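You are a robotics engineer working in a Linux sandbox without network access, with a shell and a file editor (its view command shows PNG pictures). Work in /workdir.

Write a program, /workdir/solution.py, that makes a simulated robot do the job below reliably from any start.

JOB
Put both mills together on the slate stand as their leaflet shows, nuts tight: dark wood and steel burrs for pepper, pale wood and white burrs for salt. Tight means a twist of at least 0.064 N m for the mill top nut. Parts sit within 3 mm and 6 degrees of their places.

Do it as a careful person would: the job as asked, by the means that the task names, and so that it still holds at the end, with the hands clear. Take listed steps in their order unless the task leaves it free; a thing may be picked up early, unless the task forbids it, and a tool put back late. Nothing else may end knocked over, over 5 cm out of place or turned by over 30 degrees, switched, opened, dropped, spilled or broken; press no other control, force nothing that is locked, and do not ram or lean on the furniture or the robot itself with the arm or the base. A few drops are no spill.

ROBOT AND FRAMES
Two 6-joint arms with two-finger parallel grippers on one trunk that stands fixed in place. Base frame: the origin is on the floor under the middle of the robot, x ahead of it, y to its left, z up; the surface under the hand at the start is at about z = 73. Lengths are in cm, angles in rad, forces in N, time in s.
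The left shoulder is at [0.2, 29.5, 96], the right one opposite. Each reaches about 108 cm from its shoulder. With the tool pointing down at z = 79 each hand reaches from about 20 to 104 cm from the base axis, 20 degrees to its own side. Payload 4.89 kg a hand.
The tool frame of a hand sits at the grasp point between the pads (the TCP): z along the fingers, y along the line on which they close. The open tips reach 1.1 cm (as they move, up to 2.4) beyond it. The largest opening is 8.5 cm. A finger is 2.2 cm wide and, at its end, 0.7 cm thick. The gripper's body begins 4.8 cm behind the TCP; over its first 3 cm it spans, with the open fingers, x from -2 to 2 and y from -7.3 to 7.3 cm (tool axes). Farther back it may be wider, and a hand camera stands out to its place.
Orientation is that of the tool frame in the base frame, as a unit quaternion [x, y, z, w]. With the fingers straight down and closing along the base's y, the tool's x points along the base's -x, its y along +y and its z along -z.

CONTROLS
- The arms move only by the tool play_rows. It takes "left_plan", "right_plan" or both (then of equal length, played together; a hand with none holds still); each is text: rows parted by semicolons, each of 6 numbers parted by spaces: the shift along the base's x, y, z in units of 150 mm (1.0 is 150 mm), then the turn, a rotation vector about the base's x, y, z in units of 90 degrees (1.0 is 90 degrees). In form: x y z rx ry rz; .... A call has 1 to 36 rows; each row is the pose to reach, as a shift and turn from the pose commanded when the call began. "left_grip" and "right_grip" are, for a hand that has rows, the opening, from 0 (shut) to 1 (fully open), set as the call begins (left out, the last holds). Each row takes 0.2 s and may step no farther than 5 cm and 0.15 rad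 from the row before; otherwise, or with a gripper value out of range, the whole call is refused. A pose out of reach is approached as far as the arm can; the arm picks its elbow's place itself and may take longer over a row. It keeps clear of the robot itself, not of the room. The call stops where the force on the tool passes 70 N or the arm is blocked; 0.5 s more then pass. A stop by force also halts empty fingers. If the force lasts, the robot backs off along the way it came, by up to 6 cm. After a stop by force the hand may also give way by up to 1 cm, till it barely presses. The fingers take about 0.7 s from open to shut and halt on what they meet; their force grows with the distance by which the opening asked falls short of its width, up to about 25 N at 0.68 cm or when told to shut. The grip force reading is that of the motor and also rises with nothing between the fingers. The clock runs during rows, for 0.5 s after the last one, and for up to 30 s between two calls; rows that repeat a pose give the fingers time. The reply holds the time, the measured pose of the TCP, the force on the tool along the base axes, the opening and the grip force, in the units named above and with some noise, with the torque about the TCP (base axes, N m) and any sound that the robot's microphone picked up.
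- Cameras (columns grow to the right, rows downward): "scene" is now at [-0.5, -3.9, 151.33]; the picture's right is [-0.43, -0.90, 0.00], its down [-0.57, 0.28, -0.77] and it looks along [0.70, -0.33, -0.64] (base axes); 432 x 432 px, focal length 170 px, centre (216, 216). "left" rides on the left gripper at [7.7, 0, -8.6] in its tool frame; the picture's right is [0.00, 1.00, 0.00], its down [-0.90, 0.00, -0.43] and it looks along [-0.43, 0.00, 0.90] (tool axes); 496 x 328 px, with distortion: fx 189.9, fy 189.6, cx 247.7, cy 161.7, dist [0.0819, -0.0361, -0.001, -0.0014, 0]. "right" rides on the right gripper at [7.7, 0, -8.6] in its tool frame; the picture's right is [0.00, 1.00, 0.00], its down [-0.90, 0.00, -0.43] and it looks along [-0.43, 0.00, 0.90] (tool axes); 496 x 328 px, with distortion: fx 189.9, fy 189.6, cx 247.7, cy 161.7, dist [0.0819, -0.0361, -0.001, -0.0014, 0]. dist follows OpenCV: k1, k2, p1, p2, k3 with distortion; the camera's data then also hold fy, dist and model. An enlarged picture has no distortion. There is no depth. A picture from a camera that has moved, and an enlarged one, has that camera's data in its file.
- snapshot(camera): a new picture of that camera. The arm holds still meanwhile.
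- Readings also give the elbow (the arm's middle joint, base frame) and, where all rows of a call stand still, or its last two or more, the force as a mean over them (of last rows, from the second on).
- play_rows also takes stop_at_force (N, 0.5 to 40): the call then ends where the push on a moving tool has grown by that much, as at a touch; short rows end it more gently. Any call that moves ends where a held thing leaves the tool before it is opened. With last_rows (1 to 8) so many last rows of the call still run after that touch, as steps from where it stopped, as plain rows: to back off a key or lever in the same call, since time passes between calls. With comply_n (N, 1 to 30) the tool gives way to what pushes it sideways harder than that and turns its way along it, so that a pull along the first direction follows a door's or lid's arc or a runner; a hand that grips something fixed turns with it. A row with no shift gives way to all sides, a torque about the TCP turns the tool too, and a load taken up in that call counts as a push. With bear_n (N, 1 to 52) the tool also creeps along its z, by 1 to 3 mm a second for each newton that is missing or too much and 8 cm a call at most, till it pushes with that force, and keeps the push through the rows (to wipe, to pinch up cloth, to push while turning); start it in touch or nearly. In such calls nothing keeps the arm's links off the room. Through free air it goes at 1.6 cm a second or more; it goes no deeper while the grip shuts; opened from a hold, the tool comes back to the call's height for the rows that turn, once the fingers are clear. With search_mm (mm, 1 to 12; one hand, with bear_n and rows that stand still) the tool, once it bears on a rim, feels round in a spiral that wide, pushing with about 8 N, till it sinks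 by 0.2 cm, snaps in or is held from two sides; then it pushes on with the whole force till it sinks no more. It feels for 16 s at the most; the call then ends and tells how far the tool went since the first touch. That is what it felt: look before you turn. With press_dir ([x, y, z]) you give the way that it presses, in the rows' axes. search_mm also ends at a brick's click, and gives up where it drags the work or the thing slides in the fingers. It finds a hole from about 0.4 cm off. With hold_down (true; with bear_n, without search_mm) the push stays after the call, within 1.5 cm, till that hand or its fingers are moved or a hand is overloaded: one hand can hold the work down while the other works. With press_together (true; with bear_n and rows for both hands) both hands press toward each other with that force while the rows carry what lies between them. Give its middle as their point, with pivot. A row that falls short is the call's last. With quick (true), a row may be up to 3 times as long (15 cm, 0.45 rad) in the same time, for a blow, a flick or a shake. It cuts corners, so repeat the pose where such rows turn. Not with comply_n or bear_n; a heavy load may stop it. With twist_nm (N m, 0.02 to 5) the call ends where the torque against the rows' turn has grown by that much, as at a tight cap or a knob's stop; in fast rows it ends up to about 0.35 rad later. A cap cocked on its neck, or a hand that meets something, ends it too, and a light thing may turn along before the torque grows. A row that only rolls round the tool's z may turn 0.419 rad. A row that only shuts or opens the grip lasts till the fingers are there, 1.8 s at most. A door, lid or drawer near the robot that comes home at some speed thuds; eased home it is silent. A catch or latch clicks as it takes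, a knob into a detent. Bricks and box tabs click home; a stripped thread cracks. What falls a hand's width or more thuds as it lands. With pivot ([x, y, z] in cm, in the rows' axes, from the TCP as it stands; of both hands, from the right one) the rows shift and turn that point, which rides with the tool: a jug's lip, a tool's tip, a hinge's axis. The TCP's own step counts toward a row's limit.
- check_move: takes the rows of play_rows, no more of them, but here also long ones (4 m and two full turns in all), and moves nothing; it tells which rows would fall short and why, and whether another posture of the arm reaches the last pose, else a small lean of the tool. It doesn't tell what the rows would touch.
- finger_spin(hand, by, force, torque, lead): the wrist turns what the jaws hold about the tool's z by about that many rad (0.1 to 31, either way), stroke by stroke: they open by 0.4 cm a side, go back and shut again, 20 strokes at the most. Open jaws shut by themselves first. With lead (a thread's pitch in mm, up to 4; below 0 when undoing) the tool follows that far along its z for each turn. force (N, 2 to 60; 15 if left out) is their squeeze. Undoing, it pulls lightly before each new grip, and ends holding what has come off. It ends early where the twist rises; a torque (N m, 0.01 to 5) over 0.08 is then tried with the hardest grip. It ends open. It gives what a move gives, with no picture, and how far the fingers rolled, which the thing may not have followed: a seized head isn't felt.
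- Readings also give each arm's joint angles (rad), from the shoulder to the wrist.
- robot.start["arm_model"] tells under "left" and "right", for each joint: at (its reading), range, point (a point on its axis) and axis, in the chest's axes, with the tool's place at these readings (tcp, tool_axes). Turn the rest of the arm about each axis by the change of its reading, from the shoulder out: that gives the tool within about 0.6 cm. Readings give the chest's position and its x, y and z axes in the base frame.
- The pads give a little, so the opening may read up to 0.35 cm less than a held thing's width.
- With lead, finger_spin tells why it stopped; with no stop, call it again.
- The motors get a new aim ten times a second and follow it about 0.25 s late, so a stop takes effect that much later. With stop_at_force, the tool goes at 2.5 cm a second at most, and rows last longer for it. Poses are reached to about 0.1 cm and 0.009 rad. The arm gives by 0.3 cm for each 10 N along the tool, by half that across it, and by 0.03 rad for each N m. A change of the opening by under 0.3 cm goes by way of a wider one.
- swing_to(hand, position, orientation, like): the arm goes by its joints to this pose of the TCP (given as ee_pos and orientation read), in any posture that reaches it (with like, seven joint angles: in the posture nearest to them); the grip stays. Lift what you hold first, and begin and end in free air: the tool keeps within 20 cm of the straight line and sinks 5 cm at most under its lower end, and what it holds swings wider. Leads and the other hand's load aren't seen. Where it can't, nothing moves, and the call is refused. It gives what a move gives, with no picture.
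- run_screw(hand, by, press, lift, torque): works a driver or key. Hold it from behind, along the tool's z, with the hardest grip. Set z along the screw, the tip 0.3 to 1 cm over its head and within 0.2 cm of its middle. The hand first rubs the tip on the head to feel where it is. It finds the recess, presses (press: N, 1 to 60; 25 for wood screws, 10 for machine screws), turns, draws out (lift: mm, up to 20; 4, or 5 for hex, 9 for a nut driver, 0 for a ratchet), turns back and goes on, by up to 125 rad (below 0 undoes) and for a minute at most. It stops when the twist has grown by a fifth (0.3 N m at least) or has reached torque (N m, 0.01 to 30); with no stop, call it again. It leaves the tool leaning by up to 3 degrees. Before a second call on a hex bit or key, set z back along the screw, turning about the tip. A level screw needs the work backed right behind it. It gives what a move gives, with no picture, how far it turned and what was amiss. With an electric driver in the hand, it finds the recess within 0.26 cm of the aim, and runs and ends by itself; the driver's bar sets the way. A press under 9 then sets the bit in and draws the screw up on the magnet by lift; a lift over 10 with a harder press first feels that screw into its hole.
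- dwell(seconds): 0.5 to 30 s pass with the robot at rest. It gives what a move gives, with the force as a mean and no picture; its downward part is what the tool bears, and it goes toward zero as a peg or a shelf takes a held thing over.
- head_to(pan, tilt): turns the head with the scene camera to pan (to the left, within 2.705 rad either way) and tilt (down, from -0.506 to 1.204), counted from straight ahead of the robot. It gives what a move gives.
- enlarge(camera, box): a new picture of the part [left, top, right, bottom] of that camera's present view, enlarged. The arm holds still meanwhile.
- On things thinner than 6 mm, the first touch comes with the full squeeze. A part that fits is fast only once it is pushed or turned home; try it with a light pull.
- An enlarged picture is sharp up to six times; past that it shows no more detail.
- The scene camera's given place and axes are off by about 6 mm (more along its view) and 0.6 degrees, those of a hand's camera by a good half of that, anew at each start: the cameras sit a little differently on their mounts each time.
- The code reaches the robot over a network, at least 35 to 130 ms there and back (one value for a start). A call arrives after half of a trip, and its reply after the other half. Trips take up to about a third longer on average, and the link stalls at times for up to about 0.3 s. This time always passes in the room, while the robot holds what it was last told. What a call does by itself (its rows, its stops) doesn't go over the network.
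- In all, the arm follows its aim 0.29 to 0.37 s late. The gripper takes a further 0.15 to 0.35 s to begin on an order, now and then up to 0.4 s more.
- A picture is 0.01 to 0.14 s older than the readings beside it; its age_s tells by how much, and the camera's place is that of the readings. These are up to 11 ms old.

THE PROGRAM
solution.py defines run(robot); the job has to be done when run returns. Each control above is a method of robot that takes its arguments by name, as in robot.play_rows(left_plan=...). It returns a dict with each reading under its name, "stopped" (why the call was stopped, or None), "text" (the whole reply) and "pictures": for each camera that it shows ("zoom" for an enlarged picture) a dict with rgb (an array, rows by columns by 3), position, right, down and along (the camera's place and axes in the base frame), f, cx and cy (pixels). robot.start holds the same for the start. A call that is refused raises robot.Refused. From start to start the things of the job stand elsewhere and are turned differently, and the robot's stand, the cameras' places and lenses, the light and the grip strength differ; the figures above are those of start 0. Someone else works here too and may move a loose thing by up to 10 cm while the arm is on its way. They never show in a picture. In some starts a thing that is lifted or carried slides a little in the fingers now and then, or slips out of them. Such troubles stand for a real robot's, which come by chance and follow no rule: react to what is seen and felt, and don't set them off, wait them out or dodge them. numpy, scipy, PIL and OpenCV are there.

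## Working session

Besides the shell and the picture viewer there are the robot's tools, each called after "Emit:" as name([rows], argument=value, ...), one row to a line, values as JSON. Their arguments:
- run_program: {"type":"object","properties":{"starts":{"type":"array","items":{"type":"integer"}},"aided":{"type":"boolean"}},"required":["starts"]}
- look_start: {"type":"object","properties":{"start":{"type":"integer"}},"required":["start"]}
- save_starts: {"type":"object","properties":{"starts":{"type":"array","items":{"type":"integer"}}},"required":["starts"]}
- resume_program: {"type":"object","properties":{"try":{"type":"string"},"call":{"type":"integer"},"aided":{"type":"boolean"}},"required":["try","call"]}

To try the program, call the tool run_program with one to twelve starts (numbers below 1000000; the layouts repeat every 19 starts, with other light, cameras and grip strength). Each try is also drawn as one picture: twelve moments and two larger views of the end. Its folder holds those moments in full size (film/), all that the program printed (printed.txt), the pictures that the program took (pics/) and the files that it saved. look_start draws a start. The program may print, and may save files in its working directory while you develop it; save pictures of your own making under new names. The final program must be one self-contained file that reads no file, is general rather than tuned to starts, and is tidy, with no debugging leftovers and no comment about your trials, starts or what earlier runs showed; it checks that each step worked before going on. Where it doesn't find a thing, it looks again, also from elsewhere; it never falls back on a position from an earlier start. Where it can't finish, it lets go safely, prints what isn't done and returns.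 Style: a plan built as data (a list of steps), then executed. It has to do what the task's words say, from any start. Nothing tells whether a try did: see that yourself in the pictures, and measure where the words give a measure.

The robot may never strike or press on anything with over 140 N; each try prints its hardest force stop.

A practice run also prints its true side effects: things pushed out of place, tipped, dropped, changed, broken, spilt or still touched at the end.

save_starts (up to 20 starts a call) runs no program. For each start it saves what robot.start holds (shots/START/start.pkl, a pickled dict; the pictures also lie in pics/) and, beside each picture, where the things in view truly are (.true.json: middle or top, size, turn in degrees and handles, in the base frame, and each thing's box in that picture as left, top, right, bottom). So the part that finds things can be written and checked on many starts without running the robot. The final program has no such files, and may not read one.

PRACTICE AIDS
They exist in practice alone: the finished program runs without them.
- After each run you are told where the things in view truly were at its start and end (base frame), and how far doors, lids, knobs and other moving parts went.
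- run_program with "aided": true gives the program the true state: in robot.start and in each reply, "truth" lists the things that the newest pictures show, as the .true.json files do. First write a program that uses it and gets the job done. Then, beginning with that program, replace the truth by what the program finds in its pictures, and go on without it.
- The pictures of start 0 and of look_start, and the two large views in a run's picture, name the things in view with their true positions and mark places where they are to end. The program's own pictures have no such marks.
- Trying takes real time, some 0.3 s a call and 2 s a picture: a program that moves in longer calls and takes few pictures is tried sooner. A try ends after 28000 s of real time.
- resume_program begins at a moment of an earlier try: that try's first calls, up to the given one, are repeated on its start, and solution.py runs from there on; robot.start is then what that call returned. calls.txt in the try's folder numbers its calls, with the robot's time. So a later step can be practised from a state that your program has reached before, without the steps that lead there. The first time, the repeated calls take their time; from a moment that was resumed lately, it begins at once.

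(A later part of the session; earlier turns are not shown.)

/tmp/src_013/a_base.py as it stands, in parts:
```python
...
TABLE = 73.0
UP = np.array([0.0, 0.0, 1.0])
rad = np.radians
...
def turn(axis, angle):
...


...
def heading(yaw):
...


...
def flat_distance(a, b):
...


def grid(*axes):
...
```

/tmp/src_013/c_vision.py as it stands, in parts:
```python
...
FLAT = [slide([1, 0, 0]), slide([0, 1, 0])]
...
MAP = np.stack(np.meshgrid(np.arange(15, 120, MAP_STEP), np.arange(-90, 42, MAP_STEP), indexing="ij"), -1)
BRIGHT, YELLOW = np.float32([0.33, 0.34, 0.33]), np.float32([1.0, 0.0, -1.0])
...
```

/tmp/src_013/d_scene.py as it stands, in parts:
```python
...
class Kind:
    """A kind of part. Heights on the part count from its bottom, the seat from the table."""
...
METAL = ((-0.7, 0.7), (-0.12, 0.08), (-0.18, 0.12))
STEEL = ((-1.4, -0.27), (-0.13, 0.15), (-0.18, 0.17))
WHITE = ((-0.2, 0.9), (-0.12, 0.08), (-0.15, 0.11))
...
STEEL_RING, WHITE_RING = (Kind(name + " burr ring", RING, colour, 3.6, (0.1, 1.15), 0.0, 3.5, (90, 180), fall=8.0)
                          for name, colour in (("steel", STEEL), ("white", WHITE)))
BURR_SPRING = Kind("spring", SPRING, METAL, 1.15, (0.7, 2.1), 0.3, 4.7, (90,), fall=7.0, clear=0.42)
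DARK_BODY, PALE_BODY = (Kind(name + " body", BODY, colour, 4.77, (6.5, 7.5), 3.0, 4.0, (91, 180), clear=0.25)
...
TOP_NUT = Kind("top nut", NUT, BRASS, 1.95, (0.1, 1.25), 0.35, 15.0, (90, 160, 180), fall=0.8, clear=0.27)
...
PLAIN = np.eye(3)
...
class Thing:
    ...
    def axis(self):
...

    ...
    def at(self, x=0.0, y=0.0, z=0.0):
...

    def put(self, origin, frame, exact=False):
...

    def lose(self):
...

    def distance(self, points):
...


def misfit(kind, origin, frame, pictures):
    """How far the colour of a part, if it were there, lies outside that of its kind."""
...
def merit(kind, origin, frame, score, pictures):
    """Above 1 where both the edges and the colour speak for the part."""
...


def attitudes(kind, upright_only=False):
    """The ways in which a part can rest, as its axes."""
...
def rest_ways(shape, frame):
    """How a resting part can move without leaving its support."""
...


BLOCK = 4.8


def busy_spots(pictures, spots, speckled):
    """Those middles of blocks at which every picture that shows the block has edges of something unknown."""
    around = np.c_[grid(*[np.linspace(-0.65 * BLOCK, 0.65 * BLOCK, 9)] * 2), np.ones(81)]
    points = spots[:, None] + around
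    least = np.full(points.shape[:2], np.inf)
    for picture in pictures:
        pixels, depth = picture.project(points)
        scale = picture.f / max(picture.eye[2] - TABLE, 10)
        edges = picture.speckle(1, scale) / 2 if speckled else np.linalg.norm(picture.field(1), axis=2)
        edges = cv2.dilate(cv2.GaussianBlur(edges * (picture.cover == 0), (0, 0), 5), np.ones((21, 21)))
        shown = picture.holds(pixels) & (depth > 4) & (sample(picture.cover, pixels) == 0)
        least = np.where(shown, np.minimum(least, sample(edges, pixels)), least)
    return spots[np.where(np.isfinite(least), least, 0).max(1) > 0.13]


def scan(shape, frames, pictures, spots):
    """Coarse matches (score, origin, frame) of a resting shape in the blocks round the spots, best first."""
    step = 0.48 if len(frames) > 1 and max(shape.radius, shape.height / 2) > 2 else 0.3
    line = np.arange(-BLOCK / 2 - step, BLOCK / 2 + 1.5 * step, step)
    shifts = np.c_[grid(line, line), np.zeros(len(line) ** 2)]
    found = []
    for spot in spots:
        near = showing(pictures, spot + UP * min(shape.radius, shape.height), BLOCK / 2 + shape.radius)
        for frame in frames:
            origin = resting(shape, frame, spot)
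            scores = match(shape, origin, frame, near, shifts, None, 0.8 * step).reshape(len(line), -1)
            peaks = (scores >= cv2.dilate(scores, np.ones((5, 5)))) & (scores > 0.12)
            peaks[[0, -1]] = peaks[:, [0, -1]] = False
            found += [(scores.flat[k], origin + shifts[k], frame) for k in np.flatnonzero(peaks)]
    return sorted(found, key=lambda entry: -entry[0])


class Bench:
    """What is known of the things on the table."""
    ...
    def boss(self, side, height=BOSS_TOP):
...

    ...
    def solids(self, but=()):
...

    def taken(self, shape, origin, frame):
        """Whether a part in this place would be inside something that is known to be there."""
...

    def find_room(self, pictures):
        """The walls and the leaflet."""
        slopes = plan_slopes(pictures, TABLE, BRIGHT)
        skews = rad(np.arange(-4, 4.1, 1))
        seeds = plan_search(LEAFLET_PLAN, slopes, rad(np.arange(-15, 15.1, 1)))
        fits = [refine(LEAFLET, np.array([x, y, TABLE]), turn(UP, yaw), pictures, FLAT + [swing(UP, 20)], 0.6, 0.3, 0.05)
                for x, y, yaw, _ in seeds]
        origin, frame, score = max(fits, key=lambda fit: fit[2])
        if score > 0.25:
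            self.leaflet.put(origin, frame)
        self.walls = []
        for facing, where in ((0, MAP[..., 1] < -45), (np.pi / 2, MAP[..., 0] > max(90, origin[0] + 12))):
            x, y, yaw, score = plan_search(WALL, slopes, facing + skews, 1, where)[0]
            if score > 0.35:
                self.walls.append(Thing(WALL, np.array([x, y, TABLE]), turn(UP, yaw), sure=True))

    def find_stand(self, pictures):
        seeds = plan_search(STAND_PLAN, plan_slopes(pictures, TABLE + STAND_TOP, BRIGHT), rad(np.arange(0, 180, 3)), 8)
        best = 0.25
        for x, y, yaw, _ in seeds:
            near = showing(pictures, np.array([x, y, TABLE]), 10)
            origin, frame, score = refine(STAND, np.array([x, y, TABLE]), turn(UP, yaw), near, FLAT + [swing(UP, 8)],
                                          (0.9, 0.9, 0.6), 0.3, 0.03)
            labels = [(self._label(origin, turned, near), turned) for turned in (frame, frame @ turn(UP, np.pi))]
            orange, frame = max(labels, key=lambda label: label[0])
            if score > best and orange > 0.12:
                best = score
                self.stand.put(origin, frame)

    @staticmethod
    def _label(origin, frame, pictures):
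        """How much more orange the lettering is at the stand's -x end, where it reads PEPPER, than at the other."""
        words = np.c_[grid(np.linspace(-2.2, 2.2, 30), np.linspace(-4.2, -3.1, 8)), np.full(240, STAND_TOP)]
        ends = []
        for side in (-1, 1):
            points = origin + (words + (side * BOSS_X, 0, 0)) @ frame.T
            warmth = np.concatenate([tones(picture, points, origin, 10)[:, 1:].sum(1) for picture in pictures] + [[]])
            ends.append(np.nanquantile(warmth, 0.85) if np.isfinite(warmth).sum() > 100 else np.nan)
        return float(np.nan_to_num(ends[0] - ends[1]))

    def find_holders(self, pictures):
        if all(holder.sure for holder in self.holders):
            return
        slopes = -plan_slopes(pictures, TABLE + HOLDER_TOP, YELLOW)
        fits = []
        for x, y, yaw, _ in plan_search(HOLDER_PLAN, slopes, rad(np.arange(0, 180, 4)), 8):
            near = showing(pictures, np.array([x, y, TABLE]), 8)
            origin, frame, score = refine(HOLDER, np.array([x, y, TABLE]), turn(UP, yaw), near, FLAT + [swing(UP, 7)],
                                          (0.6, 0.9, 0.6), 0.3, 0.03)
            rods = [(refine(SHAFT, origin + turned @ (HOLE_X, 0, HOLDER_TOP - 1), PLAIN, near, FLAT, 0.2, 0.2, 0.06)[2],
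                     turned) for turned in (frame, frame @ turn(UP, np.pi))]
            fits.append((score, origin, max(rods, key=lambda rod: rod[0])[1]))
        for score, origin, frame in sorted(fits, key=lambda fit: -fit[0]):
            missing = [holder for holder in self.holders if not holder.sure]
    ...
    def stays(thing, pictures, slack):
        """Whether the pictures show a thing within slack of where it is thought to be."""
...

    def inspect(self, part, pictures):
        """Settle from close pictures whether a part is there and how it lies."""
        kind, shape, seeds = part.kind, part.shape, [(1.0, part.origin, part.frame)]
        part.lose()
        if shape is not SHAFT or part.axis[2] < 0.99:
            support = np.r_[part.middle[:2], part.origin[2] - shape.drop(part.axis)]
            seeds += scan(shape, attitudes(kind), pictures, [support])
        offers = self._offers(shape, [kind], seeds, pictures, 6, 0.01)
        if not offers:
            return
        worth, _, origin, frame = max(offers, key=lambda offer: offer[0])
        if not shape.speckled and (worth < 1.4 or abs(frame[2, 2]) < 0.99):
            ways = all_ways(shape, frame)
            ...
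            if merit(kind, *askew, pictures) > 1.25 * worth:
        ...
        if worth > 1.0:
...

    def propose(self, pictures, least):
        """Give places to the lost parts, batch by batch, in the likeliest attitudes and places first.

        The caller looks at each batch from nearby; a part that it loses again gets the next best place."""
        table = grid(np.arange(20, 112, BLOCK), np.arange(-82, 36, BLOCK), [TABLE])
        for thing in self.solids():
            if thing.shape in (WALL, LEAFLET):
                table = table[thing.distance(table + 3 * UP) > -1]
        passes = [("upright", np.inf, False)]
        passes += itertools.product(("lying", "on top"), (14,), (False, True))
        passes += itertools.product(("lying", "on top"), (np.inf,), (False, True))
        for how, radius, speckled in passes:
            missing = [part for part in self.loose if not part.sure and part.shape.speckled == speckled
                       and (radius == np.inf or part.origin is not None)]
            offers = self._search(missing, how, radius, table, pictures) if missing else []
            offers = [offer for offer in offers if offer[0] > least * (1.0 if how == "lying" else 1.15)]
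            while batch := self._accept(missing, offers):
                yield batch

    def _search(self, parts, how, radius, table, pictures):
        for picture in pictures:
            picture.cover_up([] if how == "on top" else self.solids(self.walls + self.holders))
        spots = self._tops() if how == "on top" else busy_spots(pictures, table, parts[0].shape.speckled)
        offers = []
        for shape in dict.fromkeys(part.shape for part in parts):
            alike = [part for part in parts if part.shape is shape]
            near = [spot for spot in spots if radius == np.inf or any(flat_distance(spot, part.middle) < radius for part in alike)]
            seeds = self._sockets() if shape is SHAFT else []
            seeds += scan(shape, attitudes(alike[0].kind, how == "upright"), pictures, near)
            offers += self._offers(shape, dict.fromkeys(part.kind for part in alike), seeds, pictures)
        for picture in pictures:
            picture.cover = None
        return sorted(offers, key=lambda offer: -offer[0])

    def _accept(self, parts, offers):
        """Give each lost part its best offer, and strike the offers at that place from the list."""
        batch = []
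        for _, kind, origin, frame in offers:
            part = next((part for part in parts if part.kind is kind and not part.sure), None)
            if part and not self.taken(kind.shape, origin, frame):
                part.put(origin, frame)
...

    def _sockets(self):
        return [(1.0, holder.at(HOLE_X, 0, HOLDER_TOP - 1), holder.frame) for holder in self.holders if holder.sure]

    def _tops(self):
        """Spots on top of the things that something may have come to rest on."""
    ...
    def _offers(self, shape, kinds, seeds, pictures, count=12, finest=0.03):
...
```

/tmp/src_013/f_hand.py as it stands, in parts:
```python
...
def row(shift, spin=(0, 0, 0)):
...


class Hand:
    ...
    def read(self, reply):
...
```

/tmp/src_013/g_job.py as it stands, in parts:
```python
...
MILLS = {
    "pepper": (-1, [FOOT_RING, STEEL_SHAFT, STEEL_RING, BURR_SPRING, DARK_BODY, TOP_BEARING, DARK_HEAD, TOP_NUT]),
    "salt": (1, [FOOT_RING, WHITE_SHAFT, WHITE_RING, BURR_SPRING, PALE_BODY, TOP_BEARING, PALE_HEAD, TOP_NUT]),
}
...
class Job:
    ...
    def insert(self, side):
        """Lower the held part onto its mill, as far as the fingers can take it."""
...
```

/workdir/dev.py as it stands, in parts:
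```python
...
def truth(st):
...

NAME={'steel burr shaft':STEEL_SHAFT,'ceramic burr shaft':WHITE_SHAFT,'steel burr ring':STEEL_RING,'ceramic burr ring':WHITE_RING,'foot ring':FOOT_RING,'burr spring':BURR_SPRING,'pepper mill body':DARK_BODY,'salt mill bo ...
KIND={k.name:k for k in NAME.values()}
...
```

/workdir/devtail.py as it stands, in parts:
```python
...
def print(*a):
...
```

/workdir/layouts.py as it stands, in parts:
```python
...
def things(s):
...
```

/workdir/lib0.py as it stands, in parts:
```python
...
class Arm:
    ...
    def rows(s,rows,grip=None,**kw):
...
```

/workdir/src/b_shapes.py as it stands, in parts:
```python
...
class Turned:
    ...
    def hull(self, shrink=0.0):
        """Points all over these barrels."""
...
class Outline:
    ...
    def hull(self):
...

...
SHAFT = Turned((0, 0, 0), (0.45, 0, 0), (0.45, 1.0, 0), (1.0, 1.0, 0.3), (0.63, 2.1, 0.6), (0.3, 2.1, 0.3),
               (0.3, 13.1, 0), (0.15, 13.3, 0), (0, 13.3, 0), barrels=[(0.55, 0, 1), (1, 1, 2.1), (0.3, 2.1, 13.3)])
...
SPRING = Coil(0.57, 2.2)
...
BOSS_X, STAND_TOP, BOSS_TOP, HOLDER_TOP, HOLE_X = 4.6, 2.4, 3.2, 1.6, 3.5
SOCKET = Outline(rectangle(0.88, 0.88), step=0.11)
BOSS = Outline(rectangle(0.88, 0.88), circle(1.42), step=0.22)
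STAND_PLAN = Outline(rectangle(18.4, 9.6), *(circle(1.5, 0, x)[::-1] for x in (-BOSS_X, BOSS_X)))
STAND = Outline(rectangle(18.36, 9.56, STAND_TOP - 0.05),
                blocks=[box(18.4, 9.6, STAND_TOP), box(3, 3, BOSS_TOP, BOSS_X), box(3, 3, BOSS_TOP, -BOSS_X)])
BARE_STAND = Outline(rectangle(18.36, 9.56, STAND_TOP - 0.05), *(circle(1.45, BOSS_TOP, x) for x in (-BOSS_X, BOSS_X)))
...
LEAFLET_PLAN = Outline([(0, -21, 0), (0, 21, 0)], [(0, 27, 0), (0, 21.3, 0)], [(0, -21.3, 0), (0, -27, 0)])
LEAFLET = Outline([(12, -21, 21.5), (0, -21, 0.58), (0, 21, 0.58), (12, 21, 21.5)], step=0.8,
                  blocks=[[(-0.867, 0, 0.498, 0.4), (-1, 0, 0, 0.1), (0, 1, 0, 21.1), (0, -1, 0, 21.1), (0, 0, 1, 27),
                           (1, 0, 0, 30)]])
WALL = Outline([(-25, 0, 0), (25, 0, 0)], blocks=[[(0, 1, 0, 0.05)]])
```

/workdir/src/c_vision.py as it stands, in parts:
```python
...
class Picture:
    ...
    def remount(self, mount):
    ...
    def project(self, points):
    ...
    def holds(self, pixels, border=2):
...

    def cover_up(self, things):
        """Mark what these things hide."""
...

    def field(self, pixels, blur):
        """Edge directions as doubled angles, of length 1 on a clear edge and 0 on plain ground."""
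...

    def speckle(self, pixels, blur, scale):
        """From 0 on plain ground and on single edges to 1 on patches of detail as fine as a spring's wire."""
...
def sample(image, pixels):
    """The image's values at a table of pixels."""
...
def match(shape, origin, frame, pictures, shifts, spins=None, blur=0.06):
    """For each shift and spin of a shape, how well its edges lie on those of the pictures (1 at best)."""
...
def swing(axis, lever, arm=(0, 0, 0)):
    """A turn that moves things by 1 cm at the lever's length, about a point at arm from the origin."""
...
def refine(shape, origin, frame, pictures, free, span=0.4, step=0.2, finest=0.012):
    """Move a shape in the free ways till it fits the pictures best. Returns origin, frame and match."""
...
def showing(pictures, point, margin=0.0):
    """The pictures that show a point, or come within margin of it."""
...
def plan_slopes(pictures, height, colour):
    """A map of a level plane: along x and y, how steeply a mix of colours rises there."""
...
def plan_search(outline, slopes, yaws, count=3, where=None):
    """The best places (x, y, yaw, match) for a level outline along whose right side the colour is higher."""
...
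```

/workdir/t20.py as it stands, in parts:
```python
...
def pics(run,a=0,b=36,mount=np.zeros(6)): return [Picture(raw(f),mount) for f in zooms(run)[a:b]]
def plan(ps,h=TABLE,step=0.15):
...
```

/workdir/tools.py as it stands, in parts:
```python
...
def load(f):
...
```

```bash
cd /workdir && python - <<'EOF'
p='src/d_scene.py'; s=open(p).read()
s=s.replace("STEEL = ((-1.4","WIRE = ((-1.6, 0.7), (-0.12, 0.1), (-0.18, 0.15))\nSTEEL = ((-1.4")
s=s.replace('Kind("spring", SPRING, METAL,','Kind("spring", SPRING, WIRE,')
a=s.index("def busy_spots("); b=s.index("def scan(")
s=s[:a]+'''def busy_spots(pictures, spots, speckled):
    """Those middles of blocks at which every picture that shows the block has edges of something unknown."""
    around = np.c_[grid(*[np.linspace(-0.65 * BLOCK, 0.65 * BLOCK, 9)] * 2), np.ones(81)]
    points = spots[:, None] + around
    least = np.full(points.shape[:2], np.inf)
    for picture in pictures:
        every = np.float32(np.dstack(np.indices(picture.cover.shape)[::-1]))
        if speckled:
            edges = picture.speckle(every, 1, picture.f / max(picture.eye[2] - TABLE, 10)) / 2
        else:
            edges = np.linalg.norm(picture.field(every, 1), axis=2)
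        edges = cv2.dilate(cv2.GaussianBlur(edges * (picture.cover == 0), (0, 0), 5), np.ones((21, 21)))
        pixels, depth = picture.project(points)
        shown = picture.holds(pixels) & (depth > 4) & (sample(picture.cover, pixels) == 0)
        least = np.where(shown, np.minimum(least, sample(edges, pixels)), least)
    return spots[np.where(np.isfinite(least), least, 0).max(1) > 0.13]


'''+s[b:]
a=s.index("    def find_room("); b=s.index("    @staticmethod\n    def _label")
s=s[:a]+'''    def find_room(self, pictures):
        """The leaflet, which stands at the back, and the walls."""
        slopes, fits = plan_slopes(pictures, TABLE, BRIGHT), []
        for x, y, yaw, foot in plan_search(LEAFLET_PLAN, slopes, rad(np.arange(-15, 15.1, 1)), 3, MAP[..., 0] > 50):
            origin, frame, sides = refine(LEAFLET, np.array([x, y, TABLE]), turn(UP, yaw), pictures,
                                          FLAT + [swing(UP, 20)], 0.6, 0.3, 0.05)
            fits.append((foot + sides, origin, frame))
        self.leaflet.put(*max(fits, key=lambda fit: fit[0])[1:])
        self.walls = []
        for facing, where in ((0, MAP[..., 1] < -45), (np.pi / 2, MAP[..., 0] > self.leaflet.origin[0] + 12)):
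            x, y, yaw, score = plan_search(WALL, slopes, facing + rad(np.arange(-4, 4.1, 1)), 1, where)[0]
            if score > 0.35:
                self.walls.append(Thing(WALL, np.array([x, y, TABLE]), turn(UP, yaw), sure=True))

    def find_stand(self, pictures):
        """Tells whether the pictures show the stand at a new place."""
        slopes, fits = plan_slopes(pictures, TABLE + STAND_TOP, BRIGHT), []
        shape = STAND if any(self.fitted.values()) else BARE_STAND
        for x, y, yaw, _ in plan_search(STAND_PLAN, slopes, rad(np.arange(0, 180, 3)), 6):
            near = showing(pictures, np.array([x, y, TABLE]), 10)
            origin, frame, score = refine(shape, np.array([x, y, TABLE]), turn(UP, yaw), near, FLAT + [swing(UP, 8)],
                                          (2.1, 2.1, 0.6), 0.3, 0.03)
            fits += [(score, origin, turned) for turned in (frame, frame @ turn(UP, np.pi))
                     if score > 0.2 and self._label(origin, turned, near) > 0.3]
        if not fits:
            return False
        _, origin, frame = max(fits, key=lambda fit: fit[0])
        if self.stand.sure and flat_distance(origin + frame[:, 0] * BOSS_X, self.boss(1)) < 0.5:
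            return False
        self.stand.put(origin, frame)
        return True

    def calibrate(self, shots):
        """The error of the camera's mount, from pictures of the stand's sockets; they also give its exact place."""
        stand, sights = self.stand, []
        for picture, side in shots:
            origin = refine(BOSS, self.boss(side), stand.frame, [picture], FLAT, 1.5, finest=0.06)[0]
            origin, _, score = refine(SOCKET, origin, stand.frame, [picture], FLAT, 0.08, 0.04, 0.004)
            if score > 0.4:
                sights.append((picture, side, picture.project(origin)[0]))

        def misses(guess):
            mount, middle, yaw = guess[:6], guess[6:9], guess[9]
            found = []
            for picture, side, pixel in sights:
                picture.remount(mount)
                place, depth = picture.project(middle + side * BOSS_X * heading(yaw))
                found += list((place - pixel) * depth / picture.f / 0.01)
            return np.r_[found, mount[:3] / 0.3, mount[3:] / 0.006, (middle[2] - TABLE - BOSS_TOP) / 0.03]

        fit = least_squares(misses, np.r_[np.zeros(6), stand.at(z=BOSS_TOP), stand.yaw], loss="soft_l1")
        if (np.abs(fit.fun[:2 * len(sights)]).reshape(-1, 2).max(1) < 6).sum() < 7:
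            return None
        stand.put(np.r_[fit.x[6:8], TABLE], turn(UP, fit.x[9]), exact=True)
        return fit.x[:6]

'''+s[b:]
a=s.index("    @staticmethod\n    def stays("); b=s.index("    def inspect(")
s=s[:a]+'''    @staticmethod
    def sighted(thing, pictures, slack):
        """The origin of a thing, if the pictures show it within slack of where it is thought to be."""
        near = showing(pictures, thing.middle, thing.shape.radius)
        ways = rest_ways(thing.shape, thing.frame) if thing.kind else FLAT + [swing(UP, 8)]
        origin, frame, score = refine(thing.shape, thing.origin, thing.frame, near, ways, 0.45, 0.15, 0.015)
        worth = merit(thing.kind, origin, frame, score, near) if thing.kind else score / 0.25
        moved = origin + frame[:, 2] * thing.shape.height / 2 - thing.middle
        return origin if worth > 0.8 and np.linalg.norm(moved) < slack else None

    def review(self, pictures):
        """Forget the things that should show in the pictures and are no longer where they were."""
        for thing in [*self.holders, *self.loose]:
            if thing.sure and len(showing(pictures, thing.middle, -2)) > 1 and self.sighted(thing, pictures, 0.4) is None:
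                thing.lose()

'''+s[b:]
a=s.index("    def propose("); b=s.index("    def _sockets(")
s=s[:a]+'''    def propose(self, pictures, least):
        """Give places to the lost parts, batch by batch, in the likeliest attitudes and places first.

        The caller may look at a batch from nearby; a part that it loses again gets the next best place."""
        table = grid(np.arange(30, 112, BLOCK), np.arange(-82, 36, BLOCK), [TABLE])
        for thing in (self.leaflet, *self.walls):
            table = table[thing.distance(table + 3 * UP) > -1]
        for how, speckled in PASSES:
            missing = [part for part in self.loose if not part.sure and part.shape.speckled == speckled]
            offers = self._search(missing, how, table, pictures) if missing else []
            offers = [offer for offer in offers if offer[0] > least * (1.0 if how == "lying" else 1.15)]
            while batch := self._accept(missing, offers):
                yield batch

    def _search(self, parts, how, table, pictures):
        for picture in pictures:
            picture.cover_up([] if how == "on top" else self.solids(self.walls + self.holders))
        spots = self._tops() if how == "on top" else busy_spots(pictures, table, parts[0].shape.speckled)
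        spots = [spot for spot in spots if showing(pictures, spot)]
        offers = []
        for shape in dict.fromkeys(part.shape for part in parts):
            kinds = list(dict.fromkeys(part.kind for part in parts if part.shape is shape))
            seeds = self._sockets() if shape is SHAFT else []
            seeds += scan(shape, attitudes(kinds[0], how == "upright"), pictures, spots)
            offers += self._offers(shape, kinds, seeds, pictures)
        for picture in pictures:
            picture.cover = None
        return sorted(offers, key=lambda offer: -offer[0])

    def _accept(self, parts, offers):
        """Give each lost part its best offer, and strike the offers at that place. Returns (part, merit) for each."""
        batch = []
        for worth, kind, origin, frame in offers:
            part = next((part for part in parts if part.kind is kind and not part.sure), None)
            if part and not self.taken(kind.shape, origin, frame):
                part.put(origin, frame)
                batch.append((part, worth))
        for part, _ in batch:
            offers[:] = [(worth, kind, origin, frame) for worth, kind, origin, frame in offers if kind is not part.kind
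                         or flat_distance(Thing(kind.shape, origin, frame).middle, part.middle) > 1.5]
        return batch

'''+s[b:]
s=s.replace("BLOCK = 4.8\n","BLOCK = 4.8  # the table is searched in squares of this size\nPASSES = [(\"upright\", False), (\"lying\", False), (\"lying\", True), (\"on top\", False), (\"on top\", True)]\n")
open(p,'w').write(s)
EOF
cat > t22.py <<'EOF'
# offline first survey on the 013/012 pictures
from t20 import *
from layouts import things
import resource
KINDS=[k for _,ks in MILLS.values() for k in ks]
RUNS={st:f'013_start{st}' for st in (0,1,3,4,9,11,13,15,16,6,7,18)}; RUNS.update({2:'012_start2',5:'012_start5'})
def first(st,run=None):
    run=run or RUNS[st]; ps=pics(run); B=Bench(KINDS); B.fitted={-1:[],1:[]}; t=[time.time()]
    B.find_room(ps); B.find_stand(ps); t.append(time.time())
    a=78 if run in('013_start6','013_start7') else 36
    m=None if run=='013_start18' else B.calibrate(list(zip(pics(run,a,a+10),[-1,1]*5)))
    if m is not None:
        for p in ps: p.remount(m)
    B.find_room(ps); B.find_holders(ps); t.append(time.time())
    W={}
    for batch in B.propose(ps,1.0): W.update(batch); t.append(time.time())
    t.append(time.time())
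    T=truth(st) if st<12 else things(st)
    S=[t for t in T if 'stand' in t['name']][0]
    print(st,'t',np.diff(t).round(0),'MB',resource.getrusage(0).ru_maxrss//1024,'walls',[w.origin[:2].round(1).tolist() for w in B.walls],'stand',((B.stand.origin-S['centre'])[:2].round(2),round(np.degrees(B.stand.yaw)-S['yaw'],1)),m is not None,'hold',[h.sure and round(np.degrees(h.yaw)) for h in B.holders])
    out=[]
    for p in B.loose:
        if not p.sure: out.append('MISSING '+p.kind.name); continue
        c=[t for t in T if NAME.get(t['name']) is p.kind]
        d=min([np.linalg.norm(p.middle-t['centre']) for t in c]+[99])
        if d>0.25 or W[p]<1.3 or p.axis[2]<.99: out.append(f'{p.kind.name} {p.middle.round(1)} d{d:.2f} m{W[p]:.2f} z{p.axis[2]:.1f}')
    print('    ',len(T),out)
    pickle.dump([(x.origin,x.frame,x.sure) for x in [B.leaflet,B.stand,*B.holders]]+[[(p.kind.name,p.origin,p.frame,p.sure) for p in B.loose],[(w.origin,w.frame) for w in B.walls],m],open(f'/workdir/bench{st}.pkl','wb'))
def bench(st):
    B=Bench(KINDS); D=pickle.load(open(f'/workdir/bench{st}.pkl','rb')); B.fitted={-1:[],1:[]}
    for x,d in zip([B.leaflet,B.stand,*B.holders],D): x.origin,x.frame,x.sure=d
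    B.loose=[Thing(KIND[n].shape,o,f,KIND[n],s) for n,o,f,s in D[-3]]
    B.walls=[Thing(WALL,o,f,sure=True) for o,f in D[-2]]
    return B
if __name__=='__main__':
    for st in map(int,sys.argv[1:]): first(st)
EOF
export OMP_NUM_THREADS=1; (python t22.py 6 13 15 1 > /tmp/a.txt 2>&1 &  python t22.py 7 16 18 0 > /tmp/b.txt 2>&1; wait); cat /tmp/a.txt /tmp/b.txt
```

```text
6 t [12.  8. 28. 13.  0.] MB 221 walls [[48.6, -60.6], [105.6, 11.4]] stand (array([0.01, 0.02]), np.float64(-0.1)) True hold [90, -88]
     16 ['top nut [ 43.1 -27.3  73.8] d9.45 m1.86 z1.0']
13 t [ 12.   9.  28. 214.   8.  10.   0.] MB 225 walls [[48.9, -70.5], [100.2, 19.8]] stand (array([-0.02, -0.08]), np.float64(-0.3)) True hold [91, -90]
     16 ['foot ring [ 52.2 -56.2  73.8] d0.30 m1.55 z1.0', 'steel burr shaft [ 72.4 -28.5  80.2] d0.32 m1.54 z1.0', 'dark body [52.1  3.5 76.8] d0.33 m1.79 z1.0', 'dark head [ 43.  -40.8  74.7] d0.31 m1.14 z1.0', 'top nut [ 55.1 -63.2  73.8] d58.27 m1.99 z1.0', 'white burr shaft [ 72.  -38.4  80.2] d0.35 m1.50 z1.0', 'spring [ 72.4 -34.7  75.7] d0.23 m1.26 z1.0', 'top bearing [ 53.5 -41.2  73.8] d0.35 m1.14 z1.0', 'pale head [ 82.1 -62.4  74.7] d0.31 m1.54 z1.0']
15 t [12.  9. 32.  5. 10.] MB 236 walls [[49.2, -65.7], [99.6, 16.8]] stand (array([-0.01, -0.01]), np.float64(0.3)) True hold [-88, 94]
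     16 ['top nut [ 58.5 -16.9  73.8] d26.25 m2.28 z1.0', 'MISSING spring']
1 t [10.  7. 16.  7.  9.] MB 236 walls [[49.5, -60.9], [105.3, 17.4]] stand (array([ 0.03, -0.02]), np.float64(-0.0)) True hold [-91, 90]
     16 ['top nut [ 64.8 -36.1  73.8] d34.40 m1.66 z1.0', 'MISSING spring', 'top bearing [68.1 -3.1 73.8] d0.09 m1.22 z1.0']
7 t [12.  8. 25. 12.  0.] MB 219 walls [[48.3, -65.7], [99.9, 17.4]] stand (array([-0.02, -0.01]), np.float64(-0.7)) True hold [-94, 90]
     16 ['top nut [ 57.7 -38.9  73.8] d31.47 m2.02 z1.0']
16 t [11.  9. 32.  8.  0.] MB 222 walls [[48.0, -70.8], [99.9, 12.3]] stand (array([-0.06,  0.02]), np.float64(-0.2)) True hold [86, -90]
     16 ['top nut [ 52.1 -45.1  73.8] d30.06 m2.12 z1.0']
18 t [13.  8. 28.  8.  0.] MB 222 walls [[73.8, -75.3], [99.9, 16.8]] stand (array([0.15, 0.19]), np.float64(0.3)) False hold [90, -90]
     16 ['spring [ 56.8 -23.1  74.1] d0.26 m1.41 z1.0', 'dark body [ 66.8 -12.4  76.8] d0.36 m1.38 z1.0', 'top nut [ 76.5 -62.6  73.8] d63.03 m2.06 z1.0', 'white burr ring [ 58.  -18.1  73.6] d0.29 m1.71 z1.0', 'spring [64.  -5.6 74.1] d0.33 m1.34 z1.0', 'pale head [ 64.  -51.9  74.7] d0.25 m1.73 z1.0']
0 t [14. 10. 33.  9.  0.] MB 227 walls [[48.6, -60.9], [104.7, 10.8]] stand (array([-0.09,  0.08]), np.float64(0.5)) True hold [90, -85]
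     16 ['top nut [ 68.2 -49.8  73.8] d32.66 m2.25 z1.0', 'spring [55.7 13.3 73.6] d0.12 m1.56 z0.0']
```

```bash
cd /workdir && cat > /tmp/q.py <<'EOF'
import sys; sys.path.insert(0,'/workdir')
from t22 import *
B=bench(13); T=things(13); m=pickle.load(open('/workdir/bench13.pkl','rb'))[-1]; print(m)
for p in B.loose:
    c=[t for t in T if NAME.get(t['name']) is p.kind]; t=min(c,key=lambda t:flat_distance(t['centre'],p.middle)); print(p.kind.name,p.middle[:2].round(1),(p.middle-t['centre']).round(2))
for st in (1,15): print([t for t in things(st) if 'spring' in t['name'] or 'bearing' in t['name']])
ims=[]
ps=pics('013_start13',mount=m); ims.append(plan(ps,step=0.2)[0])
ps=pics('013_start15'); ims.append(plan(ps,step=0.2)[0])
top=np.hstack(ims); rows=[]
for st in (1,15):
    m=pickle.load(open(f'/workdir/bench{st}.pkl','rb'))[-1]; ps=pics(f'013_start{st}',mount=m); B=bench(st)
    got=[p for p in B.loose if p.kind is BURR_SPRING and p.sure][0]
    t=max([t for t in things(st) if 'spring' in t['name']],key=lambda t:flat_distance(t['centre'],got.middle)); c=np.array(t['centre']); row=[]
    for p in showing(ps,c,-1)[:8]:
        u,_=p.project(c); row.append(cv2.resize(cv2.getRectSubPix(p.rgb,(78,78),tuple(map(float,u))),None,fx=2,fy=2,interpolation=cv2.INTER_CUBIC)[:,:,::-1])
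    o=c-UP*1.1; print(st,c,[round(float(match(SPRING,o,PLAIN,[p],np.zeros((1,3)))[0]),2) for p in showing(ps,c,-1)],refine(SPRING,o,PLAIN,showing(ps,c),FLAT)[::2],misfit(BURR_SPRING,o,PLAIN,showing(ps,c)))
    r=np.hstack(row); rows.append(np.pad(r,((0,0),(0,top.shape[1]-r.shape[1]),(0,0))))
cv2.imwrite('/workdir/pics/a.png',np.vstack([top]+rows))
EOF
OMP_NUM_THREADS=1 python /tmp/q.py
```

```text
[-0.26  -0.083  0.442 -0.01  -0.002  0.006]
foot ring [ 52.2 -56.2] [-0.3  -0.04 -0.02]
steel burr shaft [ 72.4 -28.5] [-0.26 -0.17 -0.05]
steel burr ring [ 34.6 -32. ] [-0.19  0.02  0.  ]
spring [70.2 -1.6] [ 0.14 -0.1   0.  ]
dark body [52.1  3.5] [ 0.29 -0.16  0.  ]
top bearing [ 55.5 -16.3] [-0.1  -0.    0.05]
dark head [ 43.  -40.8] [-0.27 -0.16  0.  ]
top nut [ 55.1 -63.2] [-16.18 -55.98   0.  ]
foot ring [ 50.7 -25. ] [-0.   -0.1  -0.02]
white burr shaft [ 72.  -38.4] [-0.31 -0.15 -0.05]
white burr ring [ 45.9 -48.8] [-0.16 -0.01  0.  ]
spring [ 72.4 -34.7] [-0.23 -0.03 -0.  ]
pale body [ 59.4 -50.5] [-0.24 -0.    0.  ]
top bearing [ 53.5 -41.2] [-0.35 -0.    0.05]
pale head [ 82.1 -62.4] [-0.31  0.01  0.  ]
top nut [71.5 -7.3] [ 0.17 -0.1   0.  ]
[{'name': 'burr spring', 'centre': [47.3, -12.3, 74.1], 'size': [1.2, 1.1, 2.2], 'yaw': 171.0, 'tilt': 0, 'foot_top_z': [73.0, 75.2]}, {'name': 'top bearing', 'centre': [68.0, -3.1, 73.8], 'size': [3.2, 3.2, 1.7], 'yaw': 16.0, 'tilt': 0, 'foot_top_z': [73.0, 74.7]}, {'name': 'burr spring', 'centre': [73.5, -30.2, 74.1], 'size': [1.2, 1.1, 2.2], 'yaw': 150.0, 'tilt': 0, 'foot_top_z': [73.0, 75.2]}, {'name': 'top bearing', 'centre': [55.6, -26.7, 73.8], 'size': [3.2, 3.2, 1.7], 'yaw': -159.0, 'tilt': 0, 'foot_top_z': [73.0, 74.7]}]
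[{'name': 'burr spring', 'centre': [60.5, 0.1, 75.8], 'size': [1.2, 1.1, 2.2], 'yaw': 12.0, 'tilt': 0, 'foot_top_z': [74.7, 76.9]}, {'name': 'top bearing', 'centre': [61.2, -0.3, 73.8], 'size': [3.2, 3.2, 1.7], 'yaw': -104.0, 'tilt': 0, 'foot_top_z': [73.0, 74.7]}, {'name': 'burr spring', 'centre': [59.9, -63.6, 74.1], 'size': [1.2, 1.1, 2.2], 'yaw': 170.0, 'tilt': 0, 'foot_top_z': [73.0, 75.2]}, {'name': 'top bearing', 'centre': [68.0, -49.0, 73.8], 'size': [3.2, 3.2, 1.7], 'yaw': 9.0, 'tilt': 0, 'foot_top_z': [73.0, 74.7], 'box': [260, 182, 266, 188]}]
1 [ 73.5 -30.2  74.1] [0.29, 0.46, 0.4, 0.2] (array([ 73.35 , -30.425,  73.   ]), 0.3857239894325233) 0.0
15 [60.5  0.1 75.8] [0.34, 0.48, 0.26, 0.17] (array([60.6  , -0.138, 74.7  ]), 0.34708513074132097) 0.0
```

View /workdir/pics/a.png

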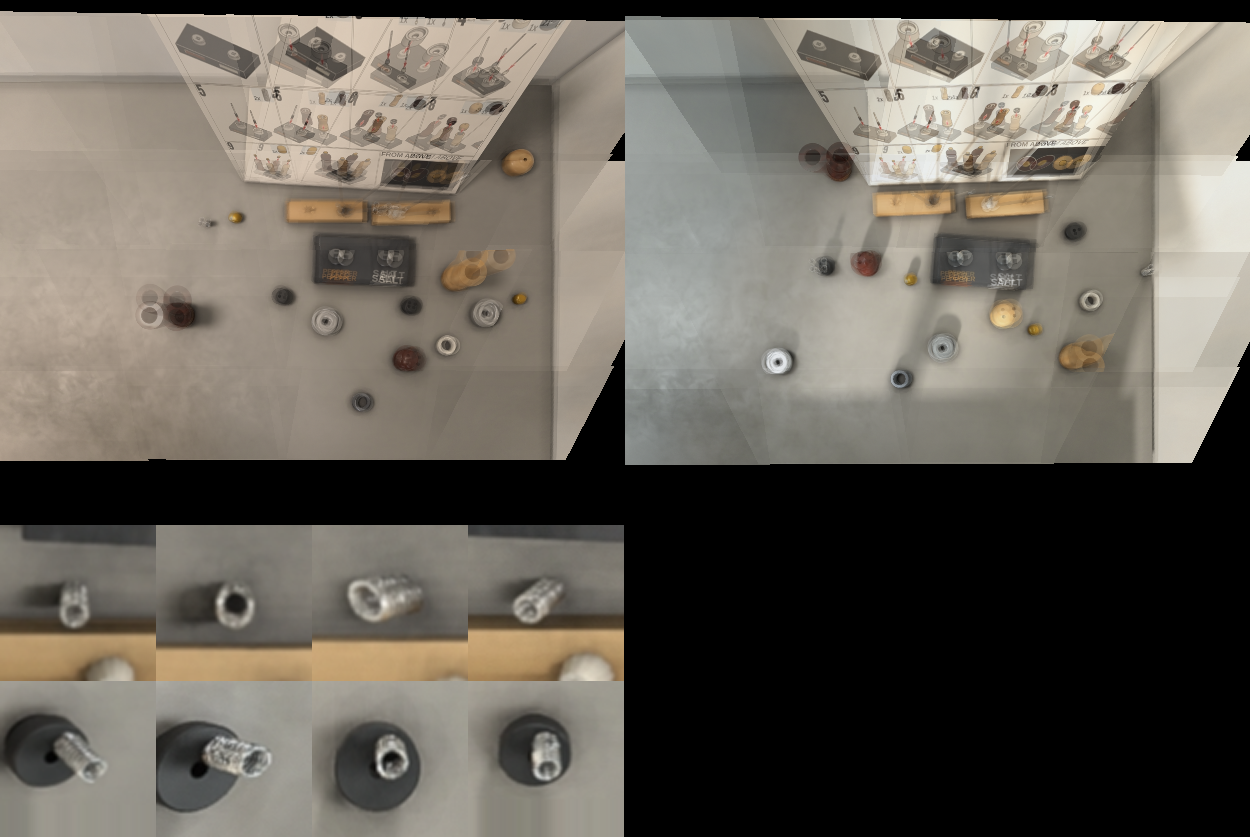

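```bash
cd /workdir && python - <<'EOF'
p='src/d_scene.py'; s=open(p).read()
s=s.replace('''    return spots[np.where(np.isfinite(least), least, 0).max(1) > 0.13]
''','''    busy = np.where(np.isfinite(least) & (least > 0.13), least, 0).sum(1)
    return spots[np.argsort(-busy)[:np.count_nonzero(busy)]]
''')
s=s.replace('"""Those middles of blocks at which every picture that shows the block has edges of something unknown."""','"""The middles of the squares in which all pictures show edges of something unknown, busiest first."""')
s=s.replace("offers = [offer for offer in offers if offer[0] > least * (1.0 if how == \"lying\" else 1.15)]","offers = [offer for offer in offers if offer[0] > least * (0.8 if speckled else 1.0)]")
s=s.replace("        spots = [spot for spot in spots if showing(pictures, spot)]\n","        spots = [spot for spot in spots if showing(pictures, spot)][:None if how == \"upright\" else 30]\n")
s=s.replace("ways, 0.45, 0.15, 0.015)\n        worth = merit(thing.kind","ways, 0.6, 0.15, 0.015)\n        worth = merit(thing.kind")
s=s.replace("self.sighted(thing, pictures, 0.4) is None","self.sighted(thing, pictures, 0.6) is None")
open(p,'w').write(s)
EOF
cat > /tmp/q.py <<'EOF'
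import sys; sys.path.insert(0,'/workdir')
from t22 import *
for st in (13,0,15):
  B=bench(st); m=pickle.load(open(f'/workdir/bench{st}.pkl','rb'))[-1]; ps=pics(f'013_start{st}',mount=m)
  for kind in (TOP_NUT,WHITE_RING):
    p=[p for p in B.loose if p.kind is kind][0]; p.lose()
    table = grid(np.arange(30, 112, BLOCK), np.arange(-82, 36, BLOCK), [TABLE])
    for thing in (B.leaflet, *B.walls): table = table[thing.distance(table + 3 * UP) > -1]
    for q in ps: q.cover_up(B.solids(B.walls+B.holders))
    t=time.time(); S=busy_spots(ps,table,False); d=np.abs(S-p.middle)[:,:2].max(1)
    print(st,kind.name,len(S),np.flatnonzero(d<3),round(time.time()-t,1),S[:12,:2].round().astype(int).tolist()); p.sure=True
EOF
OMP_NUM_THREADS=1 python /tmp/q.py
```

```text
13 top nut 104 [32] 1.6 [[97, -5], [73, -34], [73, -48], [97, -68], [97, -10], [97, 0], [73, -44], [73, -29], [73, -20], [73, -24], [54, -68], [73, -39]]
13 white burr ring 100 [1] 0.7 [[97, -5], [44, -48], [73, -34], [73, -48], [97, -68], [97, -10], [97, 0], [73, -44], [73, -29], [73, -20], [73, -24], [73, -39]]
0 top nut 106 [36] 1.1 [[102, -58], [78, -39], [78, -15], [78, -5], [102, -53], [78, -34], [88, -58], [92, -58], [78, -29], [102, 14], [78, -10], [102, -48]]
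0 white burr ring 109 [12 14] 0.7 [[102, -58], [78, -39], [78, -15], [78, -5], [102, -53], [78, -34], [88, -58], [92, -58], [78, -29], [102, 14], [78, -10], [102, -48]]
15 top nut 100 [37 38] 1.3 [[97, -5], [73, -29], [73, -24], [97, 0], [73, -39], [97, 4], [97, 9], [73, -34], [73, -15], [35, -63], [30, -63], [49, -63]]
15 white burr ring 102 [0] 0.7 [[54, -53], [97, -5], [73, -29], [73, -24], [97, 0], [73, -39], [97, 4], [97, 9], [73, -34], [73, -15], [35, -63], [30, -63]]
```

```bash
cd /workdir && python - <<'EOF'
p='src/d_scene.py'; s=open(p).read()
a=s.index("def busy_spots("); b=s.index("def scan(")
s=s[:a]+'''def busy_spots(pictures, spots, speckled, known):
    """The middles of the squares in which all pictures show curved edges of something unknown, busiest first."""
    around = np.c_[grid(*[np.linspace(-0.65 * BLOCK, 0.65 * BLOCK, 9)] * 2), np.ones(81)]
    points = spots[:, None] + around
    least = np.full(points.shape[:2], np.inf)
    for picture in pictures:
        bare = picture.hidden_by(known) == 0
        every = np.float32(np.dstack(np.indices(bare.shape)[::-1]))
        if speckled:
            marks = picture.speckle(every, 1, picture.f / max(picture.eye[2] - TABLE, 10)) * bare
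            marks = 0.3 * cv2.GaussianBlur(marks, (0, 0), 5)
        else:
            edges = picture.field(every, 1) * bare[..., None]
            marks = cv2.GaussianBlur(np.linalg.norm(edges, axis=2), (0, 0), 10)
            marks -= np.linalg.norm(cv2.GaussianBlur(edges, (0, 0), 10), axis=2)
        pixels, depth = picture.project(points)
        shown = picture.holds(pixels) & (depth > 4) & (sample(np.uint8(bare), pixels) > 0)
        least = np.where(shown, np.minimum(least, sample(cv2.dilate(marks, np.ones((21, 21))), pixels)), least)
    busy = np.where(np.isfinite(least), least, 0).max(1)
    return spots[np.argsort(-busy)[:(busy > 0.02).sum()]]


'''+s[b:]
a=s.index("    def _search("); b=s.index("        offers = []\n        for shape in dict")
s=s[:a]+'''    def _search(self, parts, how, table, pictures):
        if how == "on top":
            spots = [spot for spot in self._tops() if showing(pictures, spot)]
        else:
            spots = busy_spots(pictures, table, parts[0].shape.speckled, self.solids(self.walls))[:12 + 4 * len(parts)]
            for picture in pictures:
                picture.cover = picture.hidden_by(self.solids(self.walls + self.holders))
'''+s[b:]
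open(p,'w').write(s)
p='src/c_vision.py'; s=open(p).read()
a=s.index("    def cover_up("); b=s.index("    def field(")
s=s[:a]+'''    def hidden_by(self, things):
        """A mask of what these things hide."""
        mask = np.zeros(self.rgb.shape[:2], np.uint8)
        for thing in things:
            pixels, depth = self.project(thing.origin + thing.shape.hull() @ thing.frame.T)
            if (depth > 8).any():
                corners = cv2.convexHull(pixels[depth > 8].astype(np.int32))
                cv2.fillConvexPoly(mask, corners, 1)
                cv2.polylines(mask, [corners], True, 1, int(0.5 * self.f / depth[depth > 8].mean()) + 1)
        return mask

'''+s[b:]
open(p,'w').write(s)
EOF
cat > /tmp/q.py <<'EOF'
import sys; sys.path.insert(0,'/workdir')
from t22 import *
for st in map(int,sys.argv[1:]):
  B=bench(st); m=pickle.load(open(f'/workdir/bench{st}.pkl','rb'))[-1]; ps=pics(f'013_start{st}',mount=np.zeros(6) if m is None else m); out=[]
  table = grid(np.arange(30, 112, BLOCK), np.arange(-82, 36, BLOCK), [TABLE])
  for thing in (B.leaflet, *B.walls): table = table[thing.distance(table + 3 * UP) > -1]
  for p in B.loose:
    if not p.sure: continue
    p.lose()
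    S=busy_spots(ps,table,p.shape.speckled,B.solids(B.walls)); d=np.abs(S-p.middle)[:,:2].max(1)
    out.append(f'{p.kind.name[:10]} {np.flatnonzero(d<2.7)[:1]}/{len(S)}'); p.sure=True
  for p in B.loose: p.lose()
  S=busy_spots(ps,table,False,B.solids(B.walls))
  print(st,'; '.join(out),'ALL',len(S),[np.flatnonzero(np.abs(S-p.middle)[:,:2].max(1)<2.7)[:1].tolist() for p in B.loose if p.origin is not None and not p.shape.speckled])
EOF
export OMP_NUM_THREADS=1; (python /tmp/q.py 13 0 15 18 > /tmp/a.txt 2>&1 &  python /tmp/q.py 6 7 16 1 > /tmp/b.txt 2>&1; wait); cat /tmp/a.txt /tmp/b.txt
```

```text
13 foot ring [0]/217; steel burr [13]/217; steel burr [0]/218; spring [2]/87; dark body [3]/217; top bearin [5]/217; dark head [2]/217; top nut [1]/217; foot ring [1]/217; white burr []/217; white burr [0]/217; spring [0]/87; pale body [6]/217; top bearin [4]/217; pale head [5]/217; top nut [0]/217 ALL 218 [[2], [71], [0], [33], [40], [25], [16], [11], [], [6], [46], [36], [48], [13]]
0 foot ring [3]/231; steel burr []/229; steel burr [0]/229; spring [1]/90; dark body [1]/229; top bearin [2]/229; dark head [1]/229; top nut [1]/229; foot ring [0]/229; white burr [63]/230; white burr [0]/230; spring [0]/90; pale body [3]/229; top bearin [1]/229; pale head [3]/229; top nut [0]/230 ALL 234 [[9], [], [2], [23], [28], [19], [22], [12], [104], [0], [47], [40], [38], [14]]
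15 foot ring [2]/234; steel burr [11]/234; steel burr [0]/235; spring [1]/87; dark body [0]/234; top bearin [5]/234; dark head [1]/234; top nut [0]/234; foot ring [3]/234; white burr []/234; white burr [1]/234; pale body [6]/234; top bearin [0]/235; pale head [3]/234; top nut [1]/234 ALL 236 [[18], [62], [4], [8], [52], [10], [12], [36], [], [0], [55], [2], [40], [27]]
18 foot ring [0]/265; steel burr [44]/265; steel burr [0]/265; spring [0]/64; dark body [3]/265; top bearin [4]/265; dark head [0]/265; top nut [0]/265; foot ring [0]/265; white burr []/265; white burr [0]/265; spring [0]/65; pale body [1]/265; top bearin [6]/265; pale head [2]/265; top nut [0]/265 ALL 265 [[11], [95], [3], [36], [43], [21], [26], [0], [], [2], [33], [50], [37], [17]]
6 foot ring [0]/238; steel burr []/238; steel burr [0]/238; spring [1]/101; dark body [1]/238; top bearin [2]/238; dark head [0]/238; top nut [2]/238; foot ring [0]/239; white burr [128]/238; white burr [1]/239; spring [1]/101; pale body [5]/238; top bearin [1]/238; pale head [4]/239; top nut [0]/238 ALL 241 [[8], [], [0], [11], [35], [21], [15], [9], [155], [3], [60], [32], [49], [17]]
7 foot ring [0]/188; steel burr [2]/188; steel burr [0]/188; spring [0]/82; dark body [1]/189; top bearin [1]/188; dark head [1]/188; top nut [0]/188; foot ring [0]/189; white burr []/188; white burr [0]/188; spring [0]/82; pale body [0]/188; top bearin [2]/188; pale head [2]/188; top nut [0]/189 ALL 192 [[6], [52], [0], [22], [28], [16], [13], [15], [], [4], [25], [37], [49], [11]]
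16 foot ring [1]/249; steel burr [68]/249; steel burr [0]/249; spring [1]/80; dark body [2]/249; top bearin [0]/249; dark head [0]/249; top nut [0]/249; foot ring [1]/250; white burr [14]/249; white burr [0]/249; spring [3]/77; pale body [7]/249; top bearin [0]/249; pale head [2]/249; top nut [0]/249 ALL 250 [[10], [108], [8], [17], [34], [4], [15], [13], [71], [1], [57], [35], [39], [28]]
1 foot ring [0]/193; steel burr [48]/191; steel burr [1]/191; spring [4]/68; dark body [3]/192; top bearin [3]/191; dark head [2]/191; top nut [0]/191; foot ring [1]/191; white burr []/191; white burr [0]/191; pale body [9]/192; top bearin [3]/193; pale head [3]/191; top nut [2]/191 ALL 197 [[8], [91], [2], [20], [31], [25], [12], [15], [], [4], [51], [40], [39], [21]]
```

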